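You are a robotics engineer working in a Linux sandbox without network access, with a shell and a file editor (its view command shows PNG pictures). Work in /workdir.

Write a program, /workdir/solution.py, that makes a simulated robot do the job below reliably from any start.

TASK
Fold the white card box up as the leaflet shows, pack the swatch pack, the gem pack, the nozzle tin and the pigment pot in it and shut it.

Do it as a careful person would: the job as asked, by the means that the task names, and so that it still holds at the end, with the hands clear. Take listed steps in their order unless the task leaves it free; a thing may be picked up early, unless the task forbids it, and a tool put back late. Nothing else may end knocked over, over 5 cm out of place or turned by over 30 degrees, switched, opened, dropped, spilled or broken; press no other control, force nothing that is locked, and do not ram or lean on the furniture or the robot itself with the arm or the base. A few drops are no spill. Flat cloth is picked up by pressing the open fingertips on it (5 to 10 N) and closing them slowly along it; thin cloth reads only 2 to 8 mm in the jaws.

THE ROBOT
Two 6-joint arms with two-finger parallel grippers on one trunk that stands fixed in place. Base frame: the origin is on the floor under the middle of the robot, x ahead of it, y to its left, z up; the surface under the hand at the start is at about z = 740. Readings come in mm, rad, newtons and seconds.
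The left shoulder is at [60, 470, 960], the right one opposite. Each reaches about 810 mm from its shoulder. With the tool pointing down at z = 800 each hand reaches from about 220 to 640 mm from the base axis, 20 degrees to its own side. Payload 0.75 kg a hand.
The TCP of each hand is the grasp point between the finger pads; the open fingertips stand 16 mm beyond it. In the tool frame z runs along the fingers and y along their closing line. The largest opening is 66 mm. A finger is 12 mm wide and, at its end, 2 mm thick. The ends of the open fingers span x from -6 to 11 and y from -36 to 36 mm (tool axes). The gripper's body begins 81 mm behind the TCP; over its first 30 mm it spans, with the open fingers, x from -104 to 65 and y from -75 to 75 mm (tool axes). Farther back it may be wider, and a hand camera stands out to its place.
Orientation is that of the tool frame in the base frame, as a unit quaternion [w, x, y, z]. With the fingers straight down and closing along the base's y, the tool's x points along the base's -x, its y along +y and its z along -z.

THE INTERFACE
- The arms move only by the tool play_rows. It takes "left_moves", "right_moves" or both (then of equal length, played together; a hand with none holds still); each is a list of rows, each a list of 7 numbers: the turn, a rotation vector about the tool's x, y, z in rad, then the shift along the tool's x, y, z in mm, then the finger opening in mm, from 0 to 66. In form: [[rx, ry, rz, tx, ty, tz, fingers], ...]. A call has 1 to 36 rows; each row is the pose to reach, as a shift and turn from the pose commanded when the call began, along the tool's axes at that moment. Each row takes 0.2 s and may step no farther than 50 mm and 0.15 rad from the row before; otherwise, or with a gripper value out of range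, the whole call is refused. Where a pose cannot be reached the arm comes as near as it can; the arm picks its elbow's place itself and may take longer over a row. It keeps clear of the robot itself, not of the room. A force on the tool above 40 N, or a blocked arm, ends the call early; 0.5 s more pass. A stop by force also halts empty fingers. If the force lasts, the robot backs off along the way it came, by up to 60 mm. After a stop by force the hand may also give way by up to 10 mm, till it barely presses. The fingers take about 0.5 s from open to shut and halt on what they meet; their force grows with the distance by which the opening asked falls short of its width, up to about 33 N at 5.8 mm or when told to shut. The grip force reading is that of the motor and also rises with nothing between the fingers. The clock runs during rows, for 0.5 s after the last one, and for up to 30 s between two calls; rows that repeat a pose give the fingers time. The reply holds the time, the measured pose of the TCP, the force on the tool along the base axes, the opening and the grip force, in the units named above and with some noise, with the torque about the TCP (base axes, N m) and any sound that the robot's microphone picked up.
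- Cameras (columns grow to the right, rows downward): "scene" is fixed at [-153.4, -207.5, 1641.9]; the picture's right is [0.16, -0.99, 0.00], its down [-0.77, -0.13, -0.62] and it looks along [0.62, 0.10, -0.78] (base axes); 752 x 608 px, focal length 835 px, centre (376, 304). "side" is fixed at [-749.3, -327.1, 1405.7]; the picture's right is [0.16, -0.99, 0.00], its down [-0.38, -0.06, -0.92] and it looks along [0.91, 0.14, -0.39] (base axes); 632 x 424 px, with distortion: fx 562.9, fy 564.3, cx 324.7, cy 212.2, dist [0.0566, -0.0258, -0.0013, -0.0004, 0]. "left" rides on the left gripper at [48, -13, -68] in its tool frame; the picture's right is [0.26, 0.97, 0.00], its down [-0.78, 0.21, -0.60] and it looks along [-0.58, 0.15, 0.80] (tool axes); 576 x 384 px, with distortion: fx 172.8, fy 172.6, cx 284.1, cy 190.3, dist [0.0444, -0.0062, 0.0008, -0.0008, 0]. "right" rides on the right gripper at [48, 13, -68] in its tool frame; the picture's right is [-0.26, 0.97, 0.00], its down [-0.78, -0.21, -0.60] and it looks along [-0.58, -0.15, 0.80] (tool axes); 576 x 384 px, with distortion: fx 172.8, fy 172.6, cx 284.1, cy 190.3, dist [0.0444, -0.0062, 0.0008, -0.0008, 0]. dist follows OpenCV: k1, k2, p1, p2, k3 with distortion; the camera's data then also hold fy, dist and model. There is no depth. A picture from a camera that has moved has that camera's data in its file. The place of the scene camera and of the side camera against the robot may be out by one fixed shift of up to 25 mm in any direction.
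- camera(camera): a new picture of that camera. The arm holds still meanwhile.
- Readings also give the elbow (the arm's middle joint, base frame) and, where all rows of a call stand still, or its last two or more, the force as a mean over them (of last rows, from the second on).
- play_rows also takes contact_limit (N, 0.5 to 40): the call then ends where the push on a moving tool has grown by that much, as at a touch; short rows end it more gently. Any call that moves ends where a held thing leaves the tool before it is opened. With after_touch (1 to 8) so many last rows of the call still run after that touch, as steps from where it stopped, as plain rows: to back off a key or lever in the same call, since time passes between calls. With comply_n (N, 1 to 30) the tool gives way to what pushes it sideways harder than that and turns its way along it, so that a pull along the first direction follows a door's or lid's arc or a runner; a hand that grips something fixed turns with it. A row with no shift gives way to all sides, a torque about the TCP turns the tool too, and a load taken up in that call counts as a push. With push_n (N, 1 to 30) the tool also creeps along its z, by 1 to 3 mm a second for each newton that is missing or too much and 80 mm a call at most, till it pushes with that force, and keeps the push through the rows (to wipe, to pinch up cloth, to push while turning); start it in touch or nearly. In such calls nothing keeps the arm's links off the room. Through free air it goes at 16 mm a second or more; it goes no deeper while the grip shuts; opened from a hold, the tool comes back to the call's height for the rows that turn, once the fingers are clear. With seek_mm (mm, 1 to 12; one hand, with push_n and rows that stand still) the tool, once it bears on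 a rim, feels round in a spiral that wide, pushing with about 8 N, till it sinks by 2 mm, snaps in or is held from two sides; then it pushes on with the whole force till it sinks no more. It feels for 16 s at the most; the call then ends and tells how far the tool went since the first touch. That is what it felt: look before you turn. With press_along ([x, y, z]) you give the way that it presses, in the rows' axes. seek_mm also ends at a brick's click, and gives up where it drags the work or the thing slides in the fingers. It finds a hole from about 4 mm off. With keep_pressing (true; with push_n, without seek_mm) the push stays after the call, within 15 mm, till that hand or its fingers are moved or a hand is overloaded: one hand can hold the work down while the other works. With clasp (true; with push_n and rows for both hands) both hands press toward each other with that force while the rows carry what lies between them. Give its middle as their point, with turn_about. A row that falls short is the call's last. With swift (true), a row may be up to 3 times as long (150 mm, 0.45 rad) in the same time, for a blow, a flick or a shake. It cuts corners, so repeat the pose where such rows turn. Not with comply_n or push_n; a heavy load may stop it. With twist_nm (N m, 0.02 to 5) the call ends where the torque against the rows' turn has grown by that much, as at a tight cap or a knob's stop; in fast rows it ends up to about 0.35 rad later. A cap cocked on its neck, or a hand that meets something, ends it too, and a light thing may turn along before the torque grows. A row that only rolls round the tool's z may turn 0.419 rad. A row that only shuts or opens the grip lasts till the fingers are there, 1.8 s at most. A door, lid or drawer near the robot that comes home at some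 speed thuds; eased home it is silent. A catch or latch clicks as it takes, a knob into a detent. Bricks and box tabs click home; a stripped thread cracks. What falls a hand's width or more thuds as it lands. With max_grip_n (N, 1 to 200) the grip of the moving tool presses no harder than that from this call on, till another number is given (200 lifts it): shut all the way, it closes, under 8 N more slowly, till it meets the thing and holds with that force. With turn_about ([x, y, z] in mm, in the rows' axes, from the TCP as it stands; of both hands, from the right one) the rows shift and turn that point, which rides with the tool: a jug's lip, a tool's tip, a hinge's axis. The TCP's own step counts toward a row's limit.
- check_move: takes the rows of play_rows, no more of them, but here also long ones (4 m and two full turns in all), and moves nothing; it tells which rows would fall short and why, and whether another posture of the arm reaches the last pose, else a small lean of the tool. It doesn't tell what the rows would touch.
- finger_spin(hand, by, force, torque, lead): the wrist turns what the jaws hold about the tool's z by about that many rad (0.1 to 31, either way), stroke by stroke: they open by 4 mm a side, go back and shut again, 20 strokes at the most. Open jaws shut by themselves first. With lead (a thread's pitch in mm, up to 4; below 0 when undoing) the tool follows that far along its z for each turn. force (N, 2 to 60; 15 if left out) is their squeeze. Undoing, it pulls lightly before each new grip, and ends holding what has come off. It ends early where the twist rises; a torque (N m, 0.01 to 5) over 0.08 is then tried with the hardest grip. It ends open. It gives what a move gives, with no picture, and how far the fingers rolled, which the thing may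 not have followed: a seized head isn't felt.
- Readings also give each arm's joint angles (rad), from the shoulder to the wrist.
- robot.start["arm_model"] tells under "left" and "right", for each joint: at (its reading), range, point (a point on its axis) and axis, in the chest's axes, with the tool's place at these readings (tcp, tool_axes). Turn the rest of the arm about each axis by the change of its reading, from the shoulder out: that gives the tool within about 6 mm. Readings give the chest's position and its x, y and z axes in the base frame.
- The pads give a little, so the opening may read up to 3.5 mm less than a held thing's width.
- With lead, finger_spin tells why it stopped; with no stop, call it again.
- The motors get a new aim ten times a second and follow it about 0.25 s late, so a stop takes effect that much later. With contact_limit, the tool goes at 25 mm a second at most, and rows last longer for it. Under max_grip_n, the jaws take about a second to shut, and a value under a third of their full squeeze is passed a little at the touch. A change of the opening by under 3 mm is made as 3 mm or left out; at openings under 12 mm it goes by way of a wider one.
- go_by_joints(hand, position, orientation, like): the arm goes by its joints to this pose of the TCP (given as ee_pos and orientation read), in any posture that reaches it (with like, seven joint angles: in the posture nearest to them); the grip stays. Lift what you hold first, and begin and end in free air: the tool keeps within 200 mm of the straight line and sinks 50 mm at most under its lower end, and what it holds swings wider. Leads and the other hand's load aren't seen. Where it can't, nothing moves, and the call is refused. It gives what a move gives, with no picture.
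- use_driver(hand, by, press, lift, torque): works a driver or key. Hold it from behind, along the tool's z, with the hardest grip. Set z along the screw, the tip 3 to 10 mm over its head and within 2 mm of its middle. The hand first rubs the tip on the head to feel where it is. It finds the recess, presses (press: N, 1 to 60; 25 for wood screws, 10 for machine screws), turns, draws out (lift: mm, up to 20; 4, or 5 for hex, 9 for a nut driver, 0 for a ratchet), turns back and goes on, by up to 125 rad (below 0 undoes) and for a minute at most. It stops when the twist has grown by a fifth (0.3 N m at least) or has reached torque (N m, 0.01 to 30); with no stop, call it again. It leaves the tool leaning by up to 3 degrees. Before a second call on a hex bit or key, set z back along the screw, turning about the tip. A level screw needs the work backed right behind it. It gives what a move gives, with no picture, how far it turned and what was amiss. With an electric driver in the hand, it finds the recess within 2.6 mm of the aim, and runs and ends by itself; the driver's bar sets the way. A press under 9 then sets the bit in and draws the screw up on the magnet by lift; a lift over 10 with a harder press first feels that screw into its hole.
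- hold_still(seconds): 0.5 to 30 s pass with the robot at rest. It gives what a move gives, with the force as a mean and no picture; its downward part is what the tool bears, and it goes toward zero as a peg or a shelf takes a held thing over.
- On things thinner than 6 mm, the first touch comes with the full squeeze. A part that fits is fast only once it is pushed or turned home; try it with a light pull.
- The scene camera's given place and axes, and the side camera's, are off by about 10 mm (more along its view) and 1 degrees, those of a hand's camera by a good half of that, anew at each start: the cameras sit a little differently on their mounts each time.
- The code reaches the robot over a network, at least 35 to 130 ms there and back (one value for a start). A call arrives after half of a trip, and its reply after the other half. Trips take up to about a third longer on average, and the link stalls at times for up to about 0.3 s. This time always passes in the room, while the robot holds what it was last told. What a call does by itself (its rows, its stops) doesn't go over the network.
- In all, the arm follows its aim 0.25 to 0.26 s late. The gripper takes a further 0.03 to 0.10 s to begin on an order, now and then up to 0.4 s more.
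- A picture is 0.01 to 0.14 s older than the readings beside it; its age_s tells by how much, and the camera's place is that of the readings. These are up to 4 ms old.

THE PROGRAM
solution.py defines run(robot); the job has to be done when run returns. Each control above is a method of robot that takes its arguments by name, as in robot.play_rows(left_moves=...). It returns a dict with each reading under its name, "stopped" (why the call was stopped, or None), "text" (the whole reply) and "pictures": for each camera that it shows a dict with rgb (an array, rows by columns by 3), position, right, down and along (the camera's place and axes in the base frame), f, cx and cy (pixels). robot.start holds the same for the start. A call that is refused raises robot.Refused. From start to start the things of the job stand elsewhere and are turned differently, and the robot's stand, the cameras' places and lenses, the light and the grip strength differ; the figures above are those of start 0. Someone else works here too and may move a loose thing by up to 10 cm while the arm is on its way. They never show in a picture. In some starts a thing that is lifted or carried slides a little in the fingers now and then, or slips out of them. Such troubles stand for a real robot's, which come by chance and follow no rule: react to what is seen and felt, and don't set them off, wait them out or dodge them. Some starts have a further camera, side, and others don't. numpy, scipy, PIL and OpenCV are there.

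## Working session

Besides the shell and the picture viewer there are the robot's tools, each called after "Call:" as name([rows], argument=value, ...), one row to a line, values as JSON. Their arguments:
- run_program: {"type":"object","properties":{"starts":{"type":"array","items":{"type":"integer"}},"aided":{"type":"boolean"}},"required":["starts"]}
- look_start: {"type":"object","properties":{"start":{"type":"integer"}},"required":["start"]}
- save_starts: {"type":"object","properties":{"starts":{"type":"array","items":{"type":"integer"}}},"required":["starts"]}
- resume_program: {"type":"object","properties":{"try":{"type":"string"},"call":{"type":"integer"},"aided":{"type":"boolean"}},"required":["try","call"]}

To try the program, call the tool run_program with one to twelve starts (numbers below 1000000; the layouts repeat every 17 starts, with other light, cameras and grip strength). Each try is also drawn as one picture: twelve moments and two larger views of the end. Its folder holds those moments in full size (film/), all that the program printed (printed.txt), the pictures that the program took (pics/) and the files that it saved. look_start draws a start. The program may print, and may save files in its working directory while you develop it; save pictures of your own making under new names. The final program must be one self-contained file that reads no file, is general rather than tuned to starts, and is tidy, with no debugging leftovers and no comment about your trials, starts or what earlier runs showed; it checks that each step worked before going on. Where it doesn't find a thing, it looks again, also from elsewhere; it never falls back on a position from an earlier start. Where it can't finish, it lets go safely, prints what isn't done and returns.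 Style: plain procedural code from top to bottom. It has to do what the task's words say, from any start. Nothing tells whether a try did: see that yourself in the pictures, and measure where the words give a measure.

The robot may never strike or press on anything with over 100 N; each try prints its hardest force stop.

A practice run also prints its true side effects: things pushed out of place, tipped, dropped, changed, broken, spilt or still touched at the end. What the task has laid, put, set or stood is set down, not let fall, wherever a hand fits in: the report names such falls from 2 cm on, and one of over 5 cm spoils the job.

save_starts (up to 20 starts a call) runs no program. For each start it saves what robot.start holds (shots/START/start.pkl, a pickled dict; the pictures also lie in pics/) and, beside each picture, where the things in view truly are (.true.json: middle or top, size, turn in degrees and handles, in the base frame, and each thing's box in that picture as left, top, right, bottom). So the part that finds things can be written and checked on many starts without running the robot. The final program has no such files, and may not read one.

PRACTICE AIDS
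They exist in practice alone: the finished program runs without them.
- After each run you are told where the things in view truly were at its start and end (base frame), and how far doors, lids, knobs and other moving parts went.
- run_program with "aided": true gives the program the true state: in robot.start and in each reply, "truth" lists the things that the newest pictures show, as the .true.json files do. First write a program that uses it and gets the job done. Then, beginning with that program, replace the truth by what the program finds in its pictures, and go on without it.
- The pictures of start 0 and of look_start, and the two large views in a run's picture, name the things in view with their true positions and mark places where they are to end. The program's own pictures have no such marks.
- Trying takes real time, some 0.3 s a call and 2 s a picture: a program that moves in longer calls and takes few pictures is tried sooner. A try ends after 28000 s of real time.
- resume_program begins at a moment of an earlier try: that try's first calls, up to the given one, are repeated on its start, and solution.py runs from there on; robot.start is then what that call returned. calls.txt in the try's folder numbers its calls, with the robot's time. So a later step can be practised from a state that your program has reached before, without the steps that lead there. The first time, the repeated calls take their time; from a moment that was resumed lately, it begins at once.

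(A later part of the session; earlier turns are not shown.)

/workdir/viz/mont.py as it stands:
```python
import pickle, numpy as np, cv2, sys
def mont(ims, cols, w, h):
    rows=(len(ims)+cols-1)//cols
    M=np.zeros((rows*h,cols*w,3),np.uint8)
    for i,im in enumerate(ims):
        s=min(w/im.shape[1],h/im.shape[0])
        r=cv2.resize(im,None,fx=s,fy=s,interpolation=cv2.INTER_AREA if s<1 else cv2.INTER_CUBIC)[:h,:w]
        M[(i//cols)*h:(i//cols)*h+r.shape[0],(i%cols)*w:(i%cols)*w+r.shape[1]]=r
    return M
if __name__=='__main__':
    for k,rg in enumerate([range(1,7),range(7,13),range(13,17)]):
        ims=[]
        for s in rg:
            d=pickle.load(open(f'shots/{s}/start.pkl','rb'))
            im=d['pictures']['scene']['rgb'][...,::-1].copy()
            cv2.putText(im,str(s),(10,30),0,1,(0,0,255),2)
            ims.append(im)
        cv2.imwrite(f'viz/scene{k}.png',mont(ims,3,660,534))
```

```bash
cd /workdir && cat src/box.py src/plan.py
```

```text
# ---------------------------------------------------------------- the box

def make_panels():
    """Each panel: its parent, its crease's frame in the flat blank (x outward, z up) and its outline about that crease."""
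    def whole(half):
        return half + [(u, -v) for u, v in half[::-1]]
    flat = [('base', None, 0, 0, 0, whole([(-76.6, 86.5), (76.6, 86.5)])),
            ('front wall', 'base', 76.6, 0, 0, whole([(76.6, 86.5), (129.5, 86.5)])),
            ('wall top', 'front wall', 129.5, 0, 0, whole([(129.5, 84), (136.3, 84)])),
            ('inner wall', 'wall top', 136.3, 0, 0, whole([(136.3, 83.8), (186.9, 81.1), (187.1, 63.3), (190.1, 61.3), (190.1, 31.2), (187.1, 29.6)])),
            ('back wall', 'base', -76.6, 0, 180, whole([(-76.6, 86.5), (-129.8, 86.5)])),
            ('lid', 'back wall', -129.8, 0, 180, whole([(-129.8, 82.5), (-272.5, 82.5)])),
            ('lid flap', 'lid', -272.5, 0, 180, whole([(-272.5, 77.6), (-317.8, 65.9)]))]
    ear = [(73.2, 89.5), (132.5, 89.5), (132.5, 128.1), (112.6, 138.1), (73.2, 138.1)]
    wing = [(-135.5, 82), (-137.5, 91.8), (-145.2, 102.9), (-161.1, 115.1), (-184.9, 127.6), (-248.4, 127.7), (-266.4, 82)]
    for side, s in (('right', 1), ('left', -1)):
        flat += [(side + ' side', 'base', 0, 86.5 * s, 90 * s, [(u, v * s) for u, v in [(-73.2, 86.5), (73.2, 86.5), (73.2, 140), (-73.2, 140)]]),
                 (side + ' front ear', side + ' side', 73.2, 113.5 * s, 0, [(u, v * s) for u, v in ear]),
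                 (side + ' back ear', side + ' side', -73.2, 113.5 * s, 180, [(-u, v * s) for u, v in ear]),
                 (side + ' lid wing', 'lid', -216, 82 * s, 90 * s, [(u, v * s) for u, v in wing])]
    panels = {}
    for name, parent, u, v, heading, outline in flat:
        F = pose(rz(np.radians(heading)), [u, v, CARD / 2])
        rim = apply(inv(F), [(a, b, CARD / 2) for a, b in outline])
        if (rim[:, 0] * np.roll(rim[:, 1], -1) - rim[:, 1] * np.roll(rim[:, 0], -1)).sum() < 0:
            rim = rim[::-1]
        dots = [a + (b - a) * f for a, b in zip(rim, np.roll(rim, -1, 0)) for f in np.arange(0, 1, 1 / np.ceil(np.linalg.norm(b - a) / 11))]
        dots += [(r, w, 0) for r in np.arange(rim[:, 0].min() + 18, rim[:, 0].max() - 8, 18) for w in np.arange(-81, 82, 18)
                 if cv2.pointPolygonTest(rim[:, :2].astype(np.float32), (float(r), float(w)), True) > 5]
        panels[name] = SimpleNamespace(parent=parent, flat=F, rim=rim, dots=np.array(dots), length=rim[:, 0].max())
    return panels


PANELS = make_panels()


def frames(B, angles):
    """The frame of every panel for a pose of the base and the creases' angles in degrees."""
    out = {'base': B @ PANELS['base'].flat}
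    for name, p in list(PANELS.items())[1:]:
        out[name] = out[p.parent] @ inv(PANELS[p.parent].flat) @ p.flat @ pitch(angles[name])
    return out


def pitch(degrees):
    """The turn that lifts a panel about its crease."""
    return pose(ry(-np.radians(degrees)), [0, 0, 0])


def crease_frame(name):
    return frames(S.B, {**S.ang, name: 0})[name]


def raised_dots(changes=None, without=()):
    """Points on the parts of the box that stand off the table."""
    F = frames(S.B, {**S.ang, **(changes or {})})
    dots = np.concatenate([apply(F[n], p.dots) for n, p in PANELS.items() if n not in without])
    return dots[dots[:, 2] > S.B[2, 3] + 7]

# ---------------------------------------------------------------- choosing postures that fit

BODY = np.array([[[-24, -76, -96], [26, 76, -71]], [[-138, -25, -133], [15, 25, -93]], [[20, -29, -88], [64, 29, -54]], [[-28, -28, -232], [28, 28, -96]]], float)
PARK = np.array([0.1, 0.0, 1.6, 0.0, 1.4, 0.1])
PLATFORM_X, PLATFORM_Z = 186.0, 862.0


def block_dots(lo, hi, step=30):
    axes = [np.linspace(a, b, int(np.ceil((b - a) / step)) + 1) for a, b in zip(lo, hi)]
    P = np.stack(np.meshgrid(*axes), -1).reshape(-1, 3)
    return P[((P == lo) | (P == hi)).sum(1) >= 2]


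BODY_DOTS = np.concatenate([block_dots(lo, hi) for lo, hi in BODY])
FINGER_DOTS = np.array([[x0 + (x1 - x0) * f, 2 + 26 * f, 16 - 70 * f] for x0, x1 in ((-1.4, -26), (8.5, 26)) for f in (0.25, 0.5, 0.75, 1)])


def carry(T, P):
    """Points P of the frames T (..., 4, 4) in the base frame."""
    return P @ np.swapaxes(T[..., :3, :3], -1, -2) + T[..., None, :3, 3]


def hand_dots(T, width):
    fingers = FINGER_DOTS + np.multiply.outer(np.broadcast_to(width, T.shape[:-2]), [[0, 0.5, 0]])
    return np.concatenate([carry(T, BODY_DOTS), carry(T, fingers), carry(T, fingers * [1, -1, 1])], -2)


def gaps(T, width, dots):
    """For each tool pose, how near the points come to the hand's body and to its fingers."""
    if dots.shape[-2] == 0:
        return np.full((2,) + T.shape[:-2], 99.0)
    x, y, z = np.moveaxis((dots - T[..., None, :3, 3]).astype(np.float32) @ T[..., :3, :3].astype(np.float32), -1, 0)
    y = np.abs(y)
    body = np.min([np.maximum(np.maximum(np.abs(x - (a[0] + b[0]) / 2) - (b[0] - a[0]) / 2, y - b[1]),
                              np.abs(z - (a[2] + b[2]) / 2) - (b[2] - a[2]) / 2).min(-1) for a, b in BODY.tolist()], 0)
    y, up = y - np.asarray(width, np.float32)[..., None] / 2, np.minimum(16 - z, 68)
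    finger = np.max([z - 16, -72 - z, 0.08 * up - y, 0.93 * (y - 2 - 0.39 * up), 0.95 * (x - 8.5 - 0.26 * up), 0.95 * (-1.4 - 0.36 * up - x)], 0)
    return np.array([body, finger.min(-1)])


def reach(h, T):
    """Joint angles for many tool poses, and for each how many mm it has to spare."""
    s = SIDE[h]
    w = T[..., :3, 3] - HAND * T[..., :3, 2] - shoulder(h)
    far = np.linalg.norm(w, axis=-1)
    e = np.arccos(np.clip((far ** 2 - UPPER ** 2 - FORE ** 2) / (2 * UPPER * FORE), -1, 1))
    a = np.arccos(w[..., 2] / far) - np.arctan2(FORE * np.sin(e), UPPER + FORE * np.cos(e))
    yaw = np.arctan2(w[..., 1], w[..., 0])
    F = Rot.from_euler('ZY', np.stack([yaw, a + e], -1).reshape(-1, 2)).as_matrix().reshape(w.shape + (3,))
    M = np.swapaxes(F, -1, -2) @ T[..., :3, :3]
    q = np.stack([s * yaw, a - BEND, e + BEND, s * np.arctan2(M[..., 1, 2], M[..., 0, 2]), np.arccos(np.clip(M[..., 2, 2], -1, 1)),
                  s * np.arctan2(M[..., 2, 1], -M[..., 2, 0])], -1) - S.arm[h].off
    room = np.min([597 - far, 200 * (Q_HI[1] - 0.01 - q[..., 1]), 150 * (q[..., 4] - 0.2),
                   150 * np.minimum(Q_HI - q, q - Q_LO)[..., 2:].min(-1)], 0)
    return q, room


def forearm_dots(h, T):
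    """Points along the forearm, from the wrist back, for tool poses T."""
    wrist = T[..., :3, 3] - HAND * T[..., :3, 2]
    w = wrist - shoulder(h)
    half = np.linalg.norm(w, axis=-1, keepdims=True) / 2
    elbow = shoulder(h) + w / 2 + unit(UP - unit(w) * unit(w)[..., 2:]) * np.sqrt(np.maximum(303 ** 2 - half ** 2, 0))
    return wrist[..., None, :] + (elbow - wrist)[..., None, :] * np.linspace(0, 0.6, 6)[:, None]


def arm_gaps(h, T, width, others, widths):
    """How much room is left between one arm at each of the poses T and the other arm at each of its poses."""
    own, far = hand_dots(T, width), forearm_dots(OTHER[h], others)
    hands = gaps(others[:, None], widths[:, None], own).min(0) - 10
    return np.min([hands, gaps(others[:, None], widths[:, None], forearm_dots(h, T))[0] - 58, gaps(T, width, far[:, None])[0] - 58], 0)


def room_dots():
    """Points on the things that no hand may touch."""
    return np.concatenate([np.zeros((0, 3))] + list(S.around.values()))


def leeway(h, T, width, dots, touched=None):
    """The least margins (reach, table, platform, things) of paths T (count, steps, 4, 4); the fingers may meet `touched`."""
    q, room = reach(h, T)
    margins = np.full((len(T), 4), -99.0)
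    margins[:, 0] = room.min(1) - 500 * (np.abs(np.diff(q, axis=1, prepend=q[:, :1])).max((1, 2)) > 2)
    ok = margins[:, 0] > 0
    T, width = T[ok], np.broadcast_to(width, T.shape[:2])[ok]
    P = hand_dots(T, width)
    margins[ok, 1] = P[..., :len(BODY_DOTS), 2].min((1, 2), initial=999) - S.B[2, 3] - 7
    margins[ok, 2] = np.maximum(P[..., 0] - PLATFORM_X, P[..., 2] - PLATFORM_Z).min((1, 2), initial=99)
    near = np.full(len(T), 99.0)
    for k in range(T.shape[1] if len(T) else 0):
        body, finger = gaps(T[:, k], width[:, k], dots[k] if isinstance(dots, list) else dots)
        near = np.min([near, body - 4, 2 * finger], 0)
        if touched is not None:
            near = np.minimum(near, gaps(T[:, k], width[:, k], touched[k])[0] - 2)
    margins[ok, 3] = near
    return margins


def strain(margins):
    """A cost that grows as margins run out."""
    return np.where(margins > 0, np.exp(-np.maximum(margins, 0) / 10), 50 - margins).sum(-1)


def stance(tilt, lean, flip):
    """Fingers down and closing along x, then tilted along y and leaned toward +x (degrees)."""
    return ry(np.radians(lean)) @ rx(np.radians(tilt)) @ np.array([[0, flip, 0], [flip, 0, 0], [0, 0, -1.0]])


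def on_tip(R, point, across=0.0, down=-UP):
    """The tool pose with the lower corner of a fingertip (`across` along the tool's y) at a point."""
    corner = TIP + [5 * np.clip(8 * (down @ R[:, 0]), -1, 1), across, 0]
    return pose(R, np.asarray(point, float) - R @ corner)


def option(h, poses, widths, cost=0.0, **more):
    return SimpleNamespace(hand=h, T=np.array(poses), width=np.broadcast_to(widths, len(poses)).astype(float), cost=cost, **more)


def ranked(options, dots, touched=None):
    """The options that fit, the roomiest first."""
    for h in SIDE:
        own = [o for o in options if o.hand == h]
        if own:
            margins = leeway(h, np.array([o.T for o in own]), np.array([o.width for o in own]), dots, touched)
            for o, m in zip(own, margins):
                o.margins, o.score = m, o.cost + strain(m)
    return sorted([o for o in options if o.score < 50], key=lambda o: o.score)


def best(options, dots, touched, what):
    found = ranked(options, dots, touched)
    if not found:
        raise Trouble('no posture fits to ' + what)
    return found[0]


def holds(panel, spots, near):
    """Ways to press the fingertips on a panel that lies on the table."""
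    F, out = frames(S.B, S.ang)[panel], []
    for h in SIDE:
        home = F[:3, :3].T @ (shoulder(h) - F[:3, 3])
        for way in np.arctan2(home[1], home[0]) + np.radians([-75, -50, -25, 0, 25, 50, 75]):
            for tilt in (8, 18, 28, 38):
                for flip in (1, -1):
                    R = rz(way + np.pi / 2) @ stance(tilt, 0, flip)
                    for r, w in spots:
                        T = F @ on_tip(R, [r, w, CARD / 2])
                        for width in (60, 26):
                            cost = np.linalg.norm((T[:3, 3] - near)[:2]) / 250 + 0.25 * (width < 60) + tilt / 150
                            out.append(option(h, [shift([0, 0, 70]) @ T, T], width, cost))
    return out


def best_pair(workers, holders, what, extra=0):
    """The best way to work with one hand while the other holds."""
    pick, least = None, 50
    for w in workers[:40]:
        others = [o for o in holders if o.hand != w.hand and o.score + w.score < least][:600]
        if others:
            gap = arm_gaps(w.hand, w.T, w.width, np.array([o.T[-1] for o in others]), np.array([o.width[-1] for o in others])).min(1)
            total = w.score + np.array([o.score for o in others]) + 1.5 * strain(gap[:, None]) + 3 * np.exp(-gap / 20) * (extra > 0)
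            if total.min() < least:
                pick, least = (w, others[total.argmin()], gap[total.argmin()]), total.min()
    if pick is None:
        raise Trouble('no two postures fit to ' + what)
    S.talk and print('  pair', what, pick[0].hand, pick[0].tag, pick[0].margins, 'hold', apply(inv(S.B) @ pick[1].T[-1], TIP), inv(S.B)[:3, :3] @ pick[1].T[-1][:3, 2], pick[1].width[0], pick[1].margins, 'gap %.0f' % pick[2])
    return pick[:2]


def travel(h, T, width=None):
    """Swing a hand through free air to a pose or to joint angles, by the lowest way that clears everything."""
    a, other = S.arm[h], OTHER[h]
    if a.adrift:
        anchor(h, a.aim)
    goal = reach(h, T)[0] if T.ndim == 2 else T
    width = a.grip if width is None else width
    dots = np.concatenate([raised_dots(), room_dots()])

    def over(q, rise):
        T = fk(h, q + a.off)
        inward = unit((shoulder(h) - T[:3, 3]) * [1, 1, 0])
        return next((q for q, room in (reach(h, shift(rise * UP + d * inward) @ T) for d in (0, 20, 40, 70, 100)) if room > 0), PARK)
    ways = [[goal]] + [[over(a.aim, z), over(goal, z), goal] for z in (50, 110)] + [[over(a.aim, 110), PARK, over(goal, 110), goal]]
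    scores = []
    for way in ways:
        stops = [a.aim] + way
        path = np.array([fk(h, p + (q - p) * f + a.off) for p, q in zip(stops, stops[1:]) for f in np.linspace(0, 1, 3 + int(8 * np.abs(q - p).max()))])
        P = hand_dots(path, width)
        gap = np.min([gaps(path, np.full(len(path), width), dots).min(0), P[..., 2].min(1) - S.B[2, 3] - 25,
                      arm_gaps(h, path, np.full(len(path), width), aimed(other)[None], np.array([S.arm[other].grip]))[0] + 10,
                      np.maximum(P[..., 0] - PLATFORM_X, P[..., 2] - PLATFORM_Z).min(1) + 10], 0)
        scores.append(min(gap.min() - min(gap[0], gap[-1], 22) + 4, 0))
        if scores[-1] == 0:
            break
    swing({h: ways[int(np.argmax(scores))]}, {h: width})
```

```bash
cd /workdir && cat src/task.py src/dev.py src/expc.py src/exp8.py mk.sh
```

```text
# ---------------------------------------------------------------- folding

TILTS = (-40, -30, -20, -10, 0, 10, 20, 30, 40)


def arrive(o, hover=8.0):
    """Come down from the first pose of an option to just over its second, and correct the sag there."""
    travel(o.hand, o.T[0], o.width[0])
    move(o.hand, shift([0, 0, hover]) @ o.T[1], 12)
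    e=lambda: fmt(apply(where(o.hand),TIP)-apply(aimed(o.hand),TIP),1); p=e(); n=S.robot.n; settle(o.hand); 0 and print('   settle',p,S.robot.n-n,e())


def press(o, force):
    arrive(o)
    move(o.hand, shift([0, 0, -1]) @ o.T[1], 2.5)
    lean(o.hand, [0, 0, -force])


def lift_off(h, rise=70.0):
    if S.arm[h].push.any():
        lean(h, [0, 0, 0])
    move(h, [shift([0, 0, 6]) @ aimed(h)], 3)
    move(h, [shift([0, 0, rise - 6]) @ aimed(h)], 16)


def park(h):
    if np.abs(S.arm[h].aim - PARK).max() > 0.01:
        travel(h, PARK)


def crease(name, angle, spots):
    """Start a fold of a flat panel: one finger pins the card by the crease, the other nips the edge, and the hand rolls."""
    F, length, options = crease_frame(name), PANELS[name].length, []
    wide, steps = min(length + 13, 66), np.linspace(0, angle, 4)
    for tilt in TILTS:
        for flip in (1, -1):
            for w in spots:
                start = on_tip(stance(tilt, 3, flip), [length + 5 - wide, w, CARD / 2], -flip * wide / 2)
                poses = [F @ shift([0, 0, 70]) @ start] + [F @ pitch(a) @ start for a in steps]
                options += [option(h, poses, wide, abs(tilt) / 100 + abs(w) / 300, tag=(tilt, flip, w)) for h in SIDE]
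    o = best(options, np.concatenate([raised_dots(), room_dots()]), None, 'crease the ' + name)
    h = o.hand
    print('  crease', name, h, o.tag, o.margins)
    park(OTHER[h])
    press(o, 18)
    set_grip(h, 0, 11)
    move(h, [shift([0, 0, -1]) @ T for T in o.T[2:]], 3)
    print('   width', S.reading[h + '_grip_width'])
    lean(h, [0, 0, -6])
    set_grip(h, 66)
    lift_off(h)
    S.ang[name] = 0.45 * angle


def work_held(name, options, angles, panel, spots, what):
    """Choose how one hand folds a panel through the angles while the other holds, and put the holding hand down."""
    dots = [np.concatenate([raised_dots(a, without=name), room_dots()]) for a in angles]
    swept = [raised_dots(a) for a in angles]
    workers = ranked(options, dots, swept)
    near = frames(S.B, S.ang)[name[0]][:3, 3]
    holders = ranked(holds(panel, spots, near), np.unique(np.concatenate(swept + [room_dots()]).round(), axis=0))
    worker, holder = best_pair(workers, holders, what)
    park(worker.hand)
    press(holder, 15)
    arrive(worker, 3)
    return worker


BASE_SPOTS = [(r, w) for r in (-35, -10, 15, 35) for w in (-44, -22, 0, 22, 44)]


def fold_up(name, top, panel, spots, places, ease=None, hold=5):
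    """Push a creased panel over to the angle `top` with the pad of the outer finger and hold it there to set the fold."""
    F, length, now = crease_frame(name), PANELS[name].length, S.ang[name]
    steps = np.linspace(now, top, int((top - now) / 16) + 2)

    def tip(a):
        c, s = np.cos(np.radians(a)), np.sin(np.radians(a))
        return (length * c - 4, max(length * s - 12, 2)) if a < 72 else ((length - 11) * c + 1.5 * s, (length - 11) * s - 1.5 * c)
    x, z = tip(now)
    path = [(x + 12, z + 70), (x + 12, z)] + [tip(a) for a in steps]
    widths = np.interp(np.r_[now, now, steps], [20, 40, 70], [66, 60, 30])
    options = [o for slant in (3, 15) for o in sweeps(F, [(x, z, slant, wide, 1) for (x, z), wide in zip(path, widths)], places)]
    o = work_held([name], options, [{name: a} for a in np.r_[now, now, steps]], panel, spots, 'fold the ' + name)
    h, force = o.hand, 0.0
    move(h, o.T[1:], 4, o.width[1:])
    own = apply(inv(o.T[-1]) @ F, [path[-1][0], o.tag[2], path[-1][1]])
    for _ in range(5):
        x, _, z = apply(inv(F) @ where(h), own)
        short = top - np.degrees(np.arctan2(z, x) % (2 * np.pi) + 1.5 / np.hypot(x, z))
        tell(h,'short %.1f force %.1f '%(short,force)+ang(h,SHORT[name],'F+','F-')[:-21])
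        if short < 2 or force > (22 if top > 120 else 2):
            break
        force += min(0.8 * short, 8 if top > 120 else 3)
        lean(h, force * (F @ pitch(top))[:3, 2])
    note(S.robot.hold_still(seconds=hold))
    tell(h,ang(h,SHORT[name],'F+','F-'))
    lean(h, [0, 0, 0])
    back = [k for k in range(len(steps) + 1, 1, -1) if steps[k - 2] > 0.58 * top - 25] + [1] * (now > 50)
    move(h, o.T[back[:-1] if ease else back], 8, o.width[back[:-1] if ease else back])
    if ease:
        x, z = tip(ease)
        move(h, [F @ shift([x + d, o.tag[2], z - 8]) @ shift(-apply(inv(F) @ o.T[-1], own)) @ inv(F) @ o.T[-1] for d in (26, 15)], 4, 30)
    S.ang[name] = ease or 0.58 * top
    lift_off(h)
    return h


def fold_ear(name, top=164):
    """Swing an ear in with the pad of one finger, low down so that the side wall stays upright."""
    wall, F = PANELS[name].parent, crease_frame(name)
    out, inward = F[:3, 0], unit(F[:3, 2] * [1, 1, 0])
    G = pose(np.array([-inward, np.cross(UP, -inward), UP]).T, apply(F, [0, -27 * np.sign(F[2, 1]), 0]) + 7 * UP)
    sense = np.sign(out @ G[:3, 1])
    steps = np.r_[S.ang[name], S.ang[name], np.linspace(S.ang[name], top, 9)]
    a = np.radians(steps)
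    clear = np.r_[22, 22, 3 + 5 * np.abs(np.sin(a[2:]))]
    ahead, inside = 42 * np.cos(a) + clear * np.sin(a), 42 * np.sin(a) - clear * np.cos(a)
    rise = np.r_[70, np.zeros(len(steps) - 1)]
    away = np.interp(steps, [90, 160], [0, -12])
    options = [option(h, [G @ shift([-n, sense * r, z]) @ pose(stance(-sense * tilt, slant + more, flip), [0, 0, 0]) @ shift(-TIP - [0, flip * 23, 0])
                          for r, n, z, more in zip(ahead, inside, rise, away)], 46, abs(tilt - 25) / 40 + abs(slant - 5) / 30, tag=(tilt, slant, flip))
               for h in SIDE for tilt in (15, 20, 25, 30, 35) for slant in (0, 5, 10) for flip in (1, -1)]
    o = work_held([name, wall], options, [{name: a} for a in steps], 'base', BASE_SPOTS, 'fold the ' + name)
    h = o.hand
    move(h, o.T[1:], 5)
    S.robot.hold_still(seconds=3)
    move(h, o.T[[9, 8, 7, 6, 5]], 8)
    S.ang[name] = 85
    lift_off(h)
    return h


def sweeps(F, rows, places, tilts=TILTS):
    """Ways to take a fingertip along rows of (x, z, slant, opening, finger: 1 outer, -1 inner) in the frame of a crease."""
    return [option(h, [F @ on_tip(stance(tilt, slant, flip), [x, w, z], finger * flip * wide / 2) for x, z, slant, wide, finger in rows],
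                   [r[3] for r in rows], abs(tilt) / 60 + abs(w) / 150, tag=(tilt, flip, w))
            for h in SIDE for tilt in tilts for flip in (1, -1) for w in places]


FRONT = ('front wall', 'wall top', 'inner wall')


def fold_front():
    F, now = crease_frame('front wall'), tuple(S.ang[n] for n in FRONT)
    shapes = [now, now, now, (7, 2, 16), (15, 5, 19), (26, 9, 22), (38, 12, 24), (55, 12, 24), (75, 12, 24), (90, 12, 24)]
    edges = [apply(inv(F) @ frames(S.B, {**S.ang, **dict(zip(FRONT, a))})['inner wall'], [50.6, 0, 0])[[0, 2]] for a in shapes]
    tips = [(edges[0][0] + 10, 70), (edges[0][0] + 10, 1.5)] + [(x - 4, max(z - 13, 1.5)) for x, z in edges[2:7]] + [(36, 72), (16, 72), (-4, 72)]
    options = sweeps(F, [(x, z, 12 if k < 7 else 5, 66 if k < 7 else 50, 1) for k, (x, z) in enumerate(tips)], (-10, 0, 10))
    o = work_held(list(FRONT), options, [dict(zip(FRONT, a)) for a in shapes], 'base', BASE_SPOTS, 'raise the front wall')
    h = o.hand
    move(h, o.T[1:], 4, o.width[1:]); tell(h,ang(h,'S+','S-','F+','F-','fw','top','in')[:-21])
    S.robot.hold_still(seconds=3)
    move(h, [o.T[7], shift(F[:3, :3] @ [35, 0, 0]) @ o.T[7]], 10, 66)
    lift_off(h, 50)
    observe()
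    mark('front1')
    return h


def drag(goal, panel='base'):
    """Slide the box to a pose (x, y, heading) with the fingertips pressed on it."""
    now = np.array([S.B[0, 3], S.B[1, 3], np.arctan2(S.B[1, 0], S.B[0, 0])])
    steps = [box_pose(np.r_[now + (goal - now) * f, S.B[2, 3]]) @ inv(S.B) for f in np.linspace(0, 1, 5)]
    options = [o for o in holds(panel, [(0, 0), (30, 0), (-30, 0), (0, 40), (0, -40)], S.B[:3, 3]) if o.width[0] > 50]
    for o in options:
        o.T, o.width = np.array([o.T[0]] + [D @ o.T[1] for D in steps]), np.full(6, 66.0)
    own = raised_dots()
    o = best(options, [np.concatenate([apply(D, own), room_dots()]) for D in steps[:1] + steps], None, 'slide the box')
    park(OTHER[o.hand])
    press(o, 5)
    start = apply(where(o.hand), TIP) - apply(aimed(o.hand), TIP)
    move(o.hand, [shift([0, 0, -1]) @ T for T in o.T[2:]], 6)
    lag = start - apply(where(o.hand), TIP) + apply(aimed(o.hand), TIP)
    move(o.hand, shift(lag * [1, 1, 0]) @ aimed(o.hand), 4)
    tell(o.hand)
    S.B = steps[-1] @ S.B
    lift_off(o.hand)


ROLL = [(85, 130, 25, 30), (85, 70, 25, 30), (30, 80, 32, 60), (-5, 81, 36, 60), (-24, 75, 36, 48), (-28, 64, 24, 42), (-29, 54, 14, 40),
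        (-30, 42, 8, 38), (-26, 30, 4, 32), (-18, 20, 0, 23), (-11, 14, 0, 14)]


def lock_front():
    F = crease_frame('front wall')
    walls = np.concatenate([raised_dots(without=FRONT + ('right front ear', 'left front ear')), room_dots()])
    pinches = ranked(sweeps(F, [r + (-1,) for r in ROLL], (-35, -20, 20, 35), (-30, -20, -10, 10, 20, 30)), walls)
    presses = []
    for w in (-62, -48, 48, 62):
        for way in range(0, 360, 20):
            for tilt in (10, 20, 30, 40):
                for roll in (0, 90, 180, 270):
                    R = rz(np.radians(way)) @ stance(tilt, 0, 1) @ rz(np.radians(roll))
                    if abs(R[0, 0]) > 0.75 and (roll % 180 or R[0, 0] * R[2, 0] > 0):
                        T = S.B @ on_tip(R, [70.5, w, 58.5])
                        presses += [option(h, [shift([0, 0, 40]) @ T, T], 0, tilt / 60, tag=(w, way, tilt, roll)) for h in SIDE]
    presses = ranked(presses, room_dots())
    ends = [option(p.hand, p.T[-1:], 10, score=p.score, tag=p.tag, margins=p.margins, whole=p) for p in pinches]
    pinch, push = best_pair(ends, presses, 'lock the front wall', 25)
    pinch = pinch.whole
    holders = ranked(holds('base', BASE_SPOTS, F[:3, 3]), raised_dots({'front wall': 85, 'wall top': 15, 'inner wall': 80}))
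    holder = best_pair([pinch], holders, 'roll the front wall')[1]
    h, g = pinch.hand, push.hand
    def t(n): tell(g,n+' '+ang(h,'S+','S-','fw','top','in').split(' box')[0]+' w%.1f f%.1f'%(S.reading[h+'_grip_width'],S.reading[h+'_finger_force']))
    park(h)
    press(holder, 15)
    travel(h, pinch.T[0], 30)
    move(h, pinch.T[1], 15)
    settle(h)
    move(h, pinch.T[2:5], 4, pinch.width[2:5])
    S.arm[h].push = np.array([0, 0, -4.0])
    move(h, pinch.T[5:], 4, pinch.width[5:]); t('rolled')
    set_grip(h, 0)
    S.robot.hold_still(seconds=3); t('pinched')
    lean(h, [0, 0, -12])
    lean(h, [0, 0, -5]); t('leaned')
    S.ang.update({'front wall': 90, 'wall top': 58, 'inner wall': 121})
    lift_off(g)
    arrive(push, 8); mark('over')
    move(g, shift([0, 0, -1]) @ push.T[1], 2.5)
    for f,p in ((20,10),(28,6),(28,3)):
        lean(g, [0, 0, -f]); set_grip(h,0,p); S.robot.hold_still(seconds=2); t('%d %d'%(f,p))
    lift_off(g); t('off')
    lean(h, [0, 0, 0])
    set_grip(h, 20); t('20')


def pinned(F, tag, x, roll, width):
    """The tool pose with the inner fingertip on the card at x from a crease and the hand rolled inward."""
    tilt, flip, w = tag
    return F @ on_tip(stance(tilt, -roll, flip), [x, w, CARD / 2 - 1], -flip * width / 2)


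def pin_down(name, rows, places, what):
    """Choose a posture for rows of (x, roll, opening) at a crease and press the inner fingertip down."""
    F = crease_frame(name)
    options = []
    for tag in [(tilt, flip, w) for tilt in TILTS for flip in (1, -1) for w in places]:
        poses = [shift(UP) @ pinned(F, tag, *row) for row in rows]
        options += [option(h, [shift(65 * UP) @ poses[0]] + poses, [rows[0][2]] + [r[2] for r in rows], abs(tag[0]) / 100 + abs(tag[2]) / 300, tag=tag) for h in SIDE]
    moving = [n for n, p in PANELS.items() if name in (n, p.parent)]
    o = best(options, np.concatenate([raised_dots(without=moving), room_dots()]), None, what + name)
    print('  pin', name, o.hand, o.tag, o.margins)
    park(OTHER[o.hand])
    press(o, 18)
    return o.hand, lambda *row: pinned(F, o.tag, *row)


def raise_flap(name, places, passes=5):
    """One finger pins the card by a crease, the other nips the flap's edge, and the hand rolls; again till the jaws take the flap between them."""
    length = PANELS[name].length
    wide = min(length + 13, 66)
    x = length + 5 - wide
    h, at = pin_down(name, [(x, -3, wide), (-4, 24, wide), (-4, 48, wide), (-3, 46, 6), (-3, 0, 6)][:3 if passes < 3 else 5], places, 'crease the ')
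    def t(n): tell(h,n+' '+ang(h,SHORT[name],'lid'))
    for k in range(passes):
        span = length * np.cos(np.radians(S.ang[name])) - x
        move(h, at(x, -3 * (k == 0), span - 3), 4, span - 9, max_grip_n=11)
        move(h, aimed(h), 4)
        width = S.reading[h + '_grip_width']; t('nip %.1f/%.1f'%(width,span))
        clamped = k > 0 and width < span - 7.5
        x = -3 if clamped else -4
        if clamped:
            width = 5
            move(h, at(x, 0, width), 3, 0, max_grip_n=20)
        move(h, [at(x, roll, width) for roll in (16, 32, 46 if clamped else 48)], 5)
        S.robot.hold_still(seconds=3); t('rolled')
        S.ang[name] = 75 if clamped else 0.55 * (S.ang[name] + 48)
        back = 22 if clamped else wide - 3
        move(h, [at(x, 30, (width + back) / 2), at(x, 15, back), at(x, 0, back)], 7, [(width + back) / 2, back, back])
        if clamped:
            break
    lift_off(h)


def overbend(name, top, places):
    """Pin the card well inside of a standing flap and close the jaws, which lays the flap over to the angle `top`."""
    length, now, a = PANELS[name].length, np.radians(S.ang[name]), np.radians(top)
    x = max(length * np.cos(now) + 8 - 66, -length - 3)
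    roll = np.interp(top, [90, 130], [4, 30])
    end = (1.5 * np.cos(np.radians(roll)) * 0 + 1.5 - x * np.sin(a) + 1.5 * np.cos(a)) / np.sin(a - np.radians(roll))
    rows = [(x, 0, 66), (x, roll / 2, 57), (x, roll, 48), (x, roll, (48 + end) / 2), (x, roll, end)]
    h, at = pin_down(name, rows, places, 'overbend the ')
    move(h, [at(*row) for row in rows[1:]], 3, [row[2] for row in rows[1:]], max_grip_n=200 if top > 100 else 7)
    S.robot.hold_still(seconds=4); tell(h,'over %.1f '%end+ang(h,SHORT[name],'lid'))
    move(h, [at(*row) for row in rows[-2::-1]], 6, [row[2] for row in rows[-2::-1]])
    S.ang[name] = 0.58 * top
    lift_off(h)

import pickle, os, time
np.set_printoptions(precision=1, suppress=True, linewidth=200)
LOG=[]; S.talk=0
class Spy:
    def __init__(s,robot,n=0): s.r=robot; s.start=robot.start; s.Refused=robot.Refused; s.n=n; s.truth={}; s.see(robot.start)
    def see(s,r):
        for t in r.get('truth') or []: s.truth[t['name'].replace('white card box ','')]=t
    def __getattr__(s,k):
        def f(**kw):
            s.n+=1
            r=getattr(s.r,k)(**kw)
            for a in r:
                if not any(w in a for w in ('left','right','chest','clock','stopped','text','pictures','truth','taken')): print('   ##',s.n,a,r[a])
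            if r.get('stopped'): print('   ##',s.n,r['stopped'][:70])
            if k=='camera':
                s.see(r)
            LOG.append(dict(n=s.n,call=k,kw=kw if k=='camera' else None,r={a:b for a,b in r.items() if a not in('pictures','text')},arm={h:dict(vars(a)) for h,a in S.arm.items()},B=getattr(S,'B',None),ang=dict(getattr(S,'ang',{}))))
            return r
        return f
def mark(name):
    pickle.dump((S.robot.n,{k:v for k,v in vars(S).items() if k not in('robot','talk')}),open('state_%s.pkl'%name,'wb'))
    print('== mark',name,'call',S.robot.n,'t',S.reading['clock'])
def restore(robot,path):
    n,d=pickle.load(open(path,'rb')); vars(S).update(d); S.robot=Spy(robot,n); S.carrying=False
    for a in S.arm.values(): vars(a).setdefault('adrift',False)
SHORT={'right side':'S+','left side':'S-','right front ear':'F+','left front ear':'F-','right back ear':'B+','left back ear':'B-','front wall':'fw','wall top':'top','inner wall':'in','back wall':'bw','lid':'lid','right lid wing':'W+','left lid wing':'W-','lid flap':'flap'}
def peek(tag='',cams=('scene',)):
    S.robot.truth={}
    for c in cams: S.robot.camera(camera=c)
    t=S.robot.truth; b=t.get('white card box')
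    print('[%d] %s:'%(S.robot.n,tag),b and (b['centre'],b['yaw'],b['tilt']),' '.join('%s=%d'%(s,t[k]['now']) for k,s in SHORT.items() if k in t))
def fmt(v,d=0): return ','.join('%.*f'%(d,x) for x in v)
def tell(h,tag=''):
    Bi=inv(S.B); a=apply(Bi@where(h),TIP); print(' ',tag,h[0],fmt(a),'miss',fmt(a-apply(Bi@aimed(h),TIP),1),'F',fmt(Bi[:3,:3]@S.reading[h+'_wrist_force']),'w%.0f'%S.reading[h+'_grip_width'])
def true_box():
    b=S.robot.truth['white card box']; return np.array([*b['centre'][:2],np.radians(b['yaw']-90),740.])
def harness(robot,body,state=None):
    if state: restore(robot,state)
    else: begin(Spy(robot))
    try: body()
    except Exception:
        import traceback; print(traceback.format_exc()[-900:])
    pickle.dump(LOG,open('log.pkl','wb'))
def ang(cam,*names):
    S.robot.truth={}; S.robot.camera(camera=cam); t=S.robot.truth; b=t.get('white card box')
    return ' '.join('%s=%.1f'%(s,t[k]['now']) for k,s in SHORT.items() if k in t and s in names)+(' box %d %d %d %d'%(*b['centre'],b['yaw']) if b else '')
def about(p,axis,a):
    R=turn(unit(axis)*np.radians(a)); return pose(R,np.array(p,float)-R@np.array(p,float))
def rebox(true0=(451,-26,-268)):
    peek('rebox',('scene',)); S.B=box_pose(S.places[0]+(true_box()-[true0[0],true0[1],np.radians(true0[2]),740]))
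def observe(tag=''):
    S.robot.truth={}
    for c in ('scene','left','right'): S.robot.camera(camera=c)
    t=S.robot.truth
    for k in PANELS:
        if k in t: S.ang[k]=t[k]['now']
    b=true_box(); S.B=box_pose(S.place0+b-S.true0)
    print('[%d] %s t=%.0f:'%(S.robot.n,tag,S.reading['clock']),b[:3]*[1,1,57.3],' '.join('%s=%d'%(s,t[k]['now']) for k,s in SHORT.items() if k in t))
def truth_start():
    S.ang={k:0.0 for k in PANELS}; S.true0=np.array([451,-26,np.radians(-268),740.]); S.place0=S.places[0].copy()
    S.around={k:np.array([[x,y,z] for x in (-25,0,25) for y in (-25,0,25) for z in (0,10)])+c for k,c in dict(a=[340,253,750],b=[545,210,750],c=[527,305,750],d=[620,288,750]).items()}
def calib():
    S.places=[true_box()]; S.B=box_pose(S.places[0]); S.views=[]; S.mounts={}
    for h in SIDE:
        S.mounts[h]=fit_mount(h,[prepare(dict(S.robot.start['pictures'][h]),h)]); S.arm[h].mount=MOUNT[h]@dpose(S.mounts[h][0])
    park=np.array([0.1,0.0,1.6,0,1.4,0.1])
    for h in SIDE: anchor(h,park)
    for h in SIDE:
        s=SIDE[h]; pics=[]
        for k,(u,v,z,fwd,lat,roll) in enumerate([(60,60,170,.2,0,0),(60,40,110,.7,.5,1.2),(20,60,110,.1,.5,-1.2),(20,20,110,.7,-.5,-1.0),(40,60,110,0,-.5,1.4),(0,0,130,.5,0,0)]):
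            p=apply(S.B,[-s*u,v,z]); d=unit((p-shoulder(h))*[1,1,0])
            q=joints_for(h,hand_pose(p,-UP+d*fwd+s*np.cross(UP,d)*lat,rz(s*roll)@-d))
            swing({h:q},{h:[66,66,30,66,30,66][k]}); e=(S.arm[h].q-S.arm[h].aim)*1000
            pic=take(h); pics.append(pic); C,H,n=see_flat(pic,S.B)
            if n>60: S.views.append(SimpleNamespace(hand=h,q=pic['q'][h],C=C,H=H,place=0))
        S.mounts[h]=fit_mount(h,pics)
        swing({h:park})
    print(calibrate()); print(S.places[0]*[1,1,57.3,1],true_box()*[1,1,57.3,1])
    mark('cal')
def bp(p,along,xh,local=TIP): return S.B@hand_pose(p,along,np.array(xh,float),np.array(local,float))
def body():
    for n,pl in (('lid flap',(0,-20,20)),('right lid wing',(0,-15,15)),('left lid wing',(0,-15,15))):
        raise_flap(n,pl); observe(); overbend(n,176,pl); observe(); mark(SHORT[n])
def run(robot): harness(robot,body,'/workdir/runs/044_start8/state_locked.pkl')
#!/bin/bash
cd /workdir; cat src/kin.py src/ctl.py src/vis.py $(ls src/box.py src/plan.py src/task.py 2>/dev/null) src/dev.py src/expc.py $1 > solution.py; python3 -m py_compile solution.py
```

```bash
cd /workdir && cat src/vis.py; ls viz; cat viz/fake.py viz/show.py; ls runs | tail -5
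```

```text
# ---------------------------------------------------------------- pictures

MOUNT = {'left': dpose([-0.5445, -0.4184, 1.2635, 47.6, -12.7, -67.75]), 'right': dpose([-0.4484, -0.5823, 1.7581, 47.6, 12.7, -67.75])}
MOUNT_SD = np.array([0.008, 0.008, 0.008, 4.0, 4.0, 8.0])
FINGER_EDGES = np.array([[15.94, 15.58, -19.42], [8.54, 0.27, 16.44], [-1.37, -0.1, 15.52], [-18.88, 4.57, -34.95]])
OUTLINE = [[(186.2, 0), (186.2, 29.5), (189.2, 31), (189.2, 61), (186.3, 63), (185.9, 80.7), (131, 83.6)],
           [(131.9, 89), (131.9, 127.5), (112, 137.4), (73.2, 137.3), (73.2, 139.3), (-73.2, 139.3), (-73.2, 137.3), (-112, 137.5),
            (-131.9, 127.5), (-131.9, 89)],
           [(-134.9, 83), (-136.8, 91.3), (-144.5, 102.4), (-160.3, 114.5), (-184, 127), (-247.2, 127.1), (-264.6, 83.2), (-271, 82.5),
            (-272, 77.2), (-316.2, 65.6), (-316.2, 0)]]
OUTLINE = [1.005 * np.array(part) for part in OUTLINE]
CARD = 3.0


def project(pic, C, X):
    c = (np.asarray(X, float) - C[:3, 3]) @ C[:3, :3]
    z = np.maximum(c[..., 2], 1e-3)
    x, y = c[..., 0] / z, c[..., 1] / z
    if pic.get('dist') is not None:
        k1, k2, p1, p2, k3 = pic['dist']
        r2 = np.minimum(x * x + y * y, 6)
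        g = 1 + r2 * (k1 + r2 * (k2 + r2 * k3))
        x, y = x * g + 2 * p1 * x * y + p2 * (r2 + 2 * x * x), y * g + p1 * (r2 + 2 * y * y) + 2 * p2 * x * y
    return np.stack([pic['f'] * x + pic['cx'], pic.get('fy', pic['f']) * y + pic['cy']], -1)


def given_pose(pic):
    u, _, v = np.linalg.svd(np.array([pic['right'], pic['down'], pic['along']]).T)
    return pose(u @ v, pic['position'])


def take(cam):
    """A picture with its blue, warmth and brightness planes and the arms' state."""
    pic = dict(S.robot.camera(camera=cam)['pictures'][cam])
    return prepare(pic, cam)


def prepare(pic, cam):
    a = cv2.GaussianBlur(pic['rgb'].astype(np.float32), (0, 0), 0.6)
    pic.update(cam=cam, blue=a[..., 2], warm=(a[..., 0] - a[..., 2]) / (a.sum(2) + 15), light=a.max(2),
               q={h: S.arm[h].q for h in SIDE}, width={h: S.reading[h + '_grip_width'] for h in SIDE})
    return pic


def camera_pose(pic):
    h = pic['cam']
    return fk(h, pic['q'][h] + S.arm[h].off) @ S.arm[h].mount


def profiles(plane, x, n, reach):
    s = np.arange(-reach - 4, reach + 4.01, 0.5)
    X = x[:, None] + s[None, :, None] * n[:, None]
    return map_coordinates(plane, [X[..., 1] - 0.5, X[..., 0] - 0.5], order=1, cval=np.nan)


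def best_step(step, allowed, reach):
    """For each profile, the offset of the strongest allowed step (to a fraction of a pixel) and its size."""
    step = np.nan_to_num(step)
    s = np.arange(-reach, reach + 0.01, 0.5)
    score = np.where(allowed, step, 0) * np.exp(-0.5 * (s / reach) ** 2)
    k, i = np.clip(score.argmax(1), 1, len(s) - 2), np.arange(len(step))
    a, b, c = step[i, k - 1], step[i, k], step[i, k + 1]
    return s[k] + 0.5 * np.clip(0.5 * (a - c) / (a - 2 * b + c - 1e-6), -1, 1), score[i, k]


def solve(miss, x, x0, sd, scale, rounds=3):
    """Robust least squares of the misses with a prior; gives x, its information and the misses."""
    W = np.diag(np.asarray(sd, float) ** -2.0) if np.ndim(sd) == 1 else sd
    for _ in range(rounds):
        r = miss(x)
        J = np.stack([(miss(x + d) - r) / 1e-4 for d in 1e-4 * np.eye(len(x))], 1)
        w = 1 / (1 + (r / scale) ** 2) / (2 * scale) ** 2
        H = J.T @ (J * w[:, None]) + W
        x = x - np.linalg.solve(H, J.T @ (w * r) + W @ (x - x0))
    return x, H, miss(x)


def finger_points(width):
    P, T = [], []
    parts = [np.linspace(0, 0.95, 14), np.linspace(0.3, 0.7, 3), np.linspace(0.05, 1, 16)][:1 if width < 25 else 3]
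    for s in (1, -1):
        for a, b, fractions in zip(FINGER_EDGES, FINGER_EDGES[1:], parts):
            P += [(a + (b - a) * f + [0, width / 2, 0]) * [1, s, 1] for f in fractions]
            T += [unit(b - a) * [s, 1, s]] * len(fractions)
    return np.array(P), np.array(T)


def fit_mount(h, pics):
    """Where a hand's camera truly sits, from the outline of the hand's own fingers."""
    x = np.zeros(6)
    for reach in (35, 25, 15, 8, 4, 2):
        found = []
        for pic in pics:
            P, T = finger_points(pic['width'][h])
            at = project(pic, MOUNT[h] @ dpose(x), P)
            n = unit(project(pic, MOUNT[h] @ dpose(x), P + 0.3 * T) - at)[:, ::-1] * [-1, 1]
            v = profiles(pic['light'], at, n, reach)
            off, size = best_step(v[:, 10:-6] - v[:, 6:-10], (v[:, :-16] < 85) & (v[:, 16:] > 1.8 * v[:, :-16] + 15), reach)
            ok = size > 8
            found.append((pic, P[ok], (at + off[:, None] * n)[ok], n[ok]))
        x, H, r = solve(lambda y: np.concatenate([((project(p, MOUNT[h] @ dpose(y), P) - e) * n).sum(1) for p, P, e, n in found]),
                        x, np.zeros(6), MOUNT_SD, max(reach / 5, 0.4))
    if (np.abs(r) < 0.6).sum() < 20 * len(pics):
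        raise Trouble('the %s camera does not show its fingers' % h)
    return x, H


def outline_points(step=4.0):
    P, T = [], []
    for part in OUTLINE:
        for a, b in zip(part, part[1:]):
            length = np.linalg.norm(b - a)
            for s in np.arange(2.5, length - 2, step) if length > 8 else []:
                p, t = a + (b - a) * s / length, (b - a) / length
                P += [[p[0], p[1], CARD], [p[0], -p[1], CARD]]
                T += [[t[0], t[1], 0], [-t[0], t[1], 0]]
    return np.array(P), np.array(T)


def card_edges(pic, at, n, reach):
    """Steps from white card to bare wood along the normals n."""
    b, c, v = [profiles(pic[k], at, n, reach) for k in ('blue', 'warm', 'light')]
    step = b[:, 6:-10] - b[:, 10:-6]
    allowed = (c[:, :-16] < c[:, 16:] - 0.05) & (c[:, :-16] < 0.13) & (v[:, 16:] > 0.45 * v[:, :-16]) & (v[:, :-16] > 60)
    off, size = best_step(step, allowed & (step > 0.12 * (b[:, 6:-10] + 20)), reach)
    return at + off[:, None] * n, size > 0


def fit_flat(pic, C0, reaches=(30, 20, 12, 8, 5, 3, 2)):
    """The camera's pose in the frame of the flat blank, its information and the count of edge points that agree."""
    P, T = outline_points()
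    x = np.zeros(6)
    for reach in reaches:
        C = C0 @ dpose(x)
        at = project(pic, C, P)
        n = unit(project(pic, C, P + 0.5 * T) - at)[:, ::-1] * [-1, 1]
        e, ok = card_edges(pic, at, n, reach)
        ok &= (P - C[:3, 3]) @ C[:3, 2] > 15
        x, H, r = solve(lambda y: ((project(pic, C0 @ dpose(y), P[ok]) - e[ok]) * n[ok]).sum(1),
                        x, np.zeros(6), [0.08] * 3 + [25] * 3, max(reach / 6, 0.4))
    return C0 @ dpose(x), H, int((np.abs(r) < 0.8).sum())


def see_flat(pic, B):
    """fit_flat from several first guesses."""
    C0 = inv(B) @ camera_pose(pic)
    best = None
    for w in ([0, 0], [0.07, 0], [-0.07, 0], [0, 0.07], [0, -0.07]):
        fit = fit_flat(pic, C0 @ dpose(w + [0, 0, 0, 0]))
        if best is not None and fit[2] > 70 and np.linalg.norm(fit[0][:3, 3] - best[0][:3, 3]) < 1.5:
            return best
        if best is None or fit[2] > best[2]:
            best = fit
    return best


def box_pose(x):
    return pose(rz(x[2]), [x[0], x[1], x[3]])


def calibrate():
    """Joint offsets, camera mounts and the blank's poses that explain all views of the flat blank."""
    count = len(S.places)
    x0 = np.concatenate([np.r_[np.zeros(6), S.mounts[h][0]] for h in SIDE] + [[740.0]] + [p[:3] for p in S.places])
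    x = np.concatenate([np.r_[S.arm[h].off, dlog(inv(MOUNT[h]) @ S.arm[h].mount)] for h in SIDE] + [[S.places[0][3]]] + [p[:3] for p in S.places])
    W = np.diag(np.concatenate([[0.015, 0.006, 0.006, 0.05, 0.05, 0.06] + [1.0] * 6] * 2 + [[1.0]] + [[200.0, 200.0, 1.0]] * count) ** -2.0)
    for k, h in enumerate(SIDE):
        W[12 * k + 6:12 * k + 12, 12 * k + 6:12 * k + 12] = np.linalg.inv(np.linalg.inv(S.mounts[h][1]) + np.diag([0.002] * 3 + [0.3] * 3) ** 2)
    whiten = [np.linalg.inv(np.linalg.cholesky(0.3 * np.linalg.inv(v.H) + np.diag([0.002] * 3 + [0.5] * 3) ** 2)) for v in S.views]

    def miss(y):
        out = []
        for v, L in zip(S.views, whiten):
            k, j = 12 * list(SIDE).index(v.hand), 25 + 3 * v.place
            C = inv(box_pose(np.r_[y[j:j + 3], y[24]])) @ fk(v.hand, v.q + y[k:k + 6]) @ MOUNT[v.hand] @ dpose(y[k + 6:k + 12])
            out.append(L @ dlog(inv(v.C) @ C))
        return np.concatenate(out) / 4
    for scale in (4.0, 1.0, 0.5):
        x, _, r = solve(miss, x, x0, W * (0.125 / scale) ** 2, scale, 2)
    for k, h in enumerate(SIDE):
        S.arm[h].off, S.arm[h].mount = x[12 * k:12 * k + 6], MOUNT[h] @ dpose(x[12 * k + 6:12 * k + 12])
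    S.places = [np.r_[x[25 + 3 * j:28 + 3 * j], x[24]] for j in range(count)]
    S.B = box_pose(S.places[-1])
    return np.sqrt((4 * r.reshape(-1, 6)) ** 2).mean(1)

a.png
an1.py
b.png
blank_tex.png
bundle.py
cal.py
cal2.py
carve.py
common.py
fake.py
feas.py
fing.pkl
fing.py
flat.py
half.pkl
leaf5.png
leaf8.png
lg.py
mont.py
scene0.png
scene1.png
scene2.png
servo.py
show.py
st.py
t.py
# offline dry run of solution.py with an ideal robot (no physics): checks planning only
import sys,pickle,numpy as np,time
src=open('/workdir/solution.py').read(); exec(src)
class Fake:
    Refused=Exception
    def __init__(s): s.start={}; s.t=0
    def rep(s,**k):
        r={'stopped':None,'clock':s.t}
        for h,a in S.arm.items():
            r[h+'_joint angles']=np.insert(a.aim,2,0); r[h+'_ee_pos']=fk(h,a.aim)[:3,3]; r[h+'_grip_width']=a.grip; r[h+'_wrist_force']=np.zeros(3); r[h+'_finger_force']=0
        return r
    def play_rows(s,**k): s.t+=.6+.2*max(len(v) for n,v in k.items() if 'moves' in n); return s.rep()
    def __getattr__(s,k): return s.rep
def observe(tag=''): print('t',S.reading['clock'])
def peek(*a): pass
def ang(*a): return ""
def tell(*a): pass
def mark(n): pass
S.talk=1; import os; os.chdir('/tmp'); run(Fake())
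import sys,glob,cv2; sys.path.insert(0,'/workdir/viz')
from mont import mont
run=sorted(glob.glob('/workdir/runs/*'+sys.argv[1]+'*'))[-1] if sys.argv[1]!='last' else sorted(glob.glob('/workdir/runs/*'))[-1]
cols=int(sys.argv[2]); w=int(sys.argv[3]); ims=[]
for a in sys.argv[4:]:
    a,_,crop=a.partition('@'); fs=sorted(glob.glob(run+'/pics/*'+a.split(':')[0]+'*.png'))
    if ':' in a: fs=eval('fs[%s]'%a.split(':',1)[1]); fs=[fs] if isinstance(fs,str) else fs
    for f in fs:
        im=cv2.imread(f)
        if crop: x0,y0,x1,y1=map(int,crop.split(',')); im=im[y0:y1,x0:x1]
        im=(255*(im/255.)**0.8).astype('uint8'); s=w/im.shape[1]; im=cv2.resize(im,None,fx=s,fy=s,interpolation=cv2.INTER_CUBIC if s>1 else cv2.INTER_AREA)
        cv2.putText(im,f.split('/')[-1][:-4],(4,16),0,.55,(0,0,255),2); ims.append(im)
cv2.imwrite('/workdir/viz/a.png',mont(ims,cols,w,min(i.shape[0] for i in ims)))
041_start8
042_start8
043_start8
044_start8
045_start8
```

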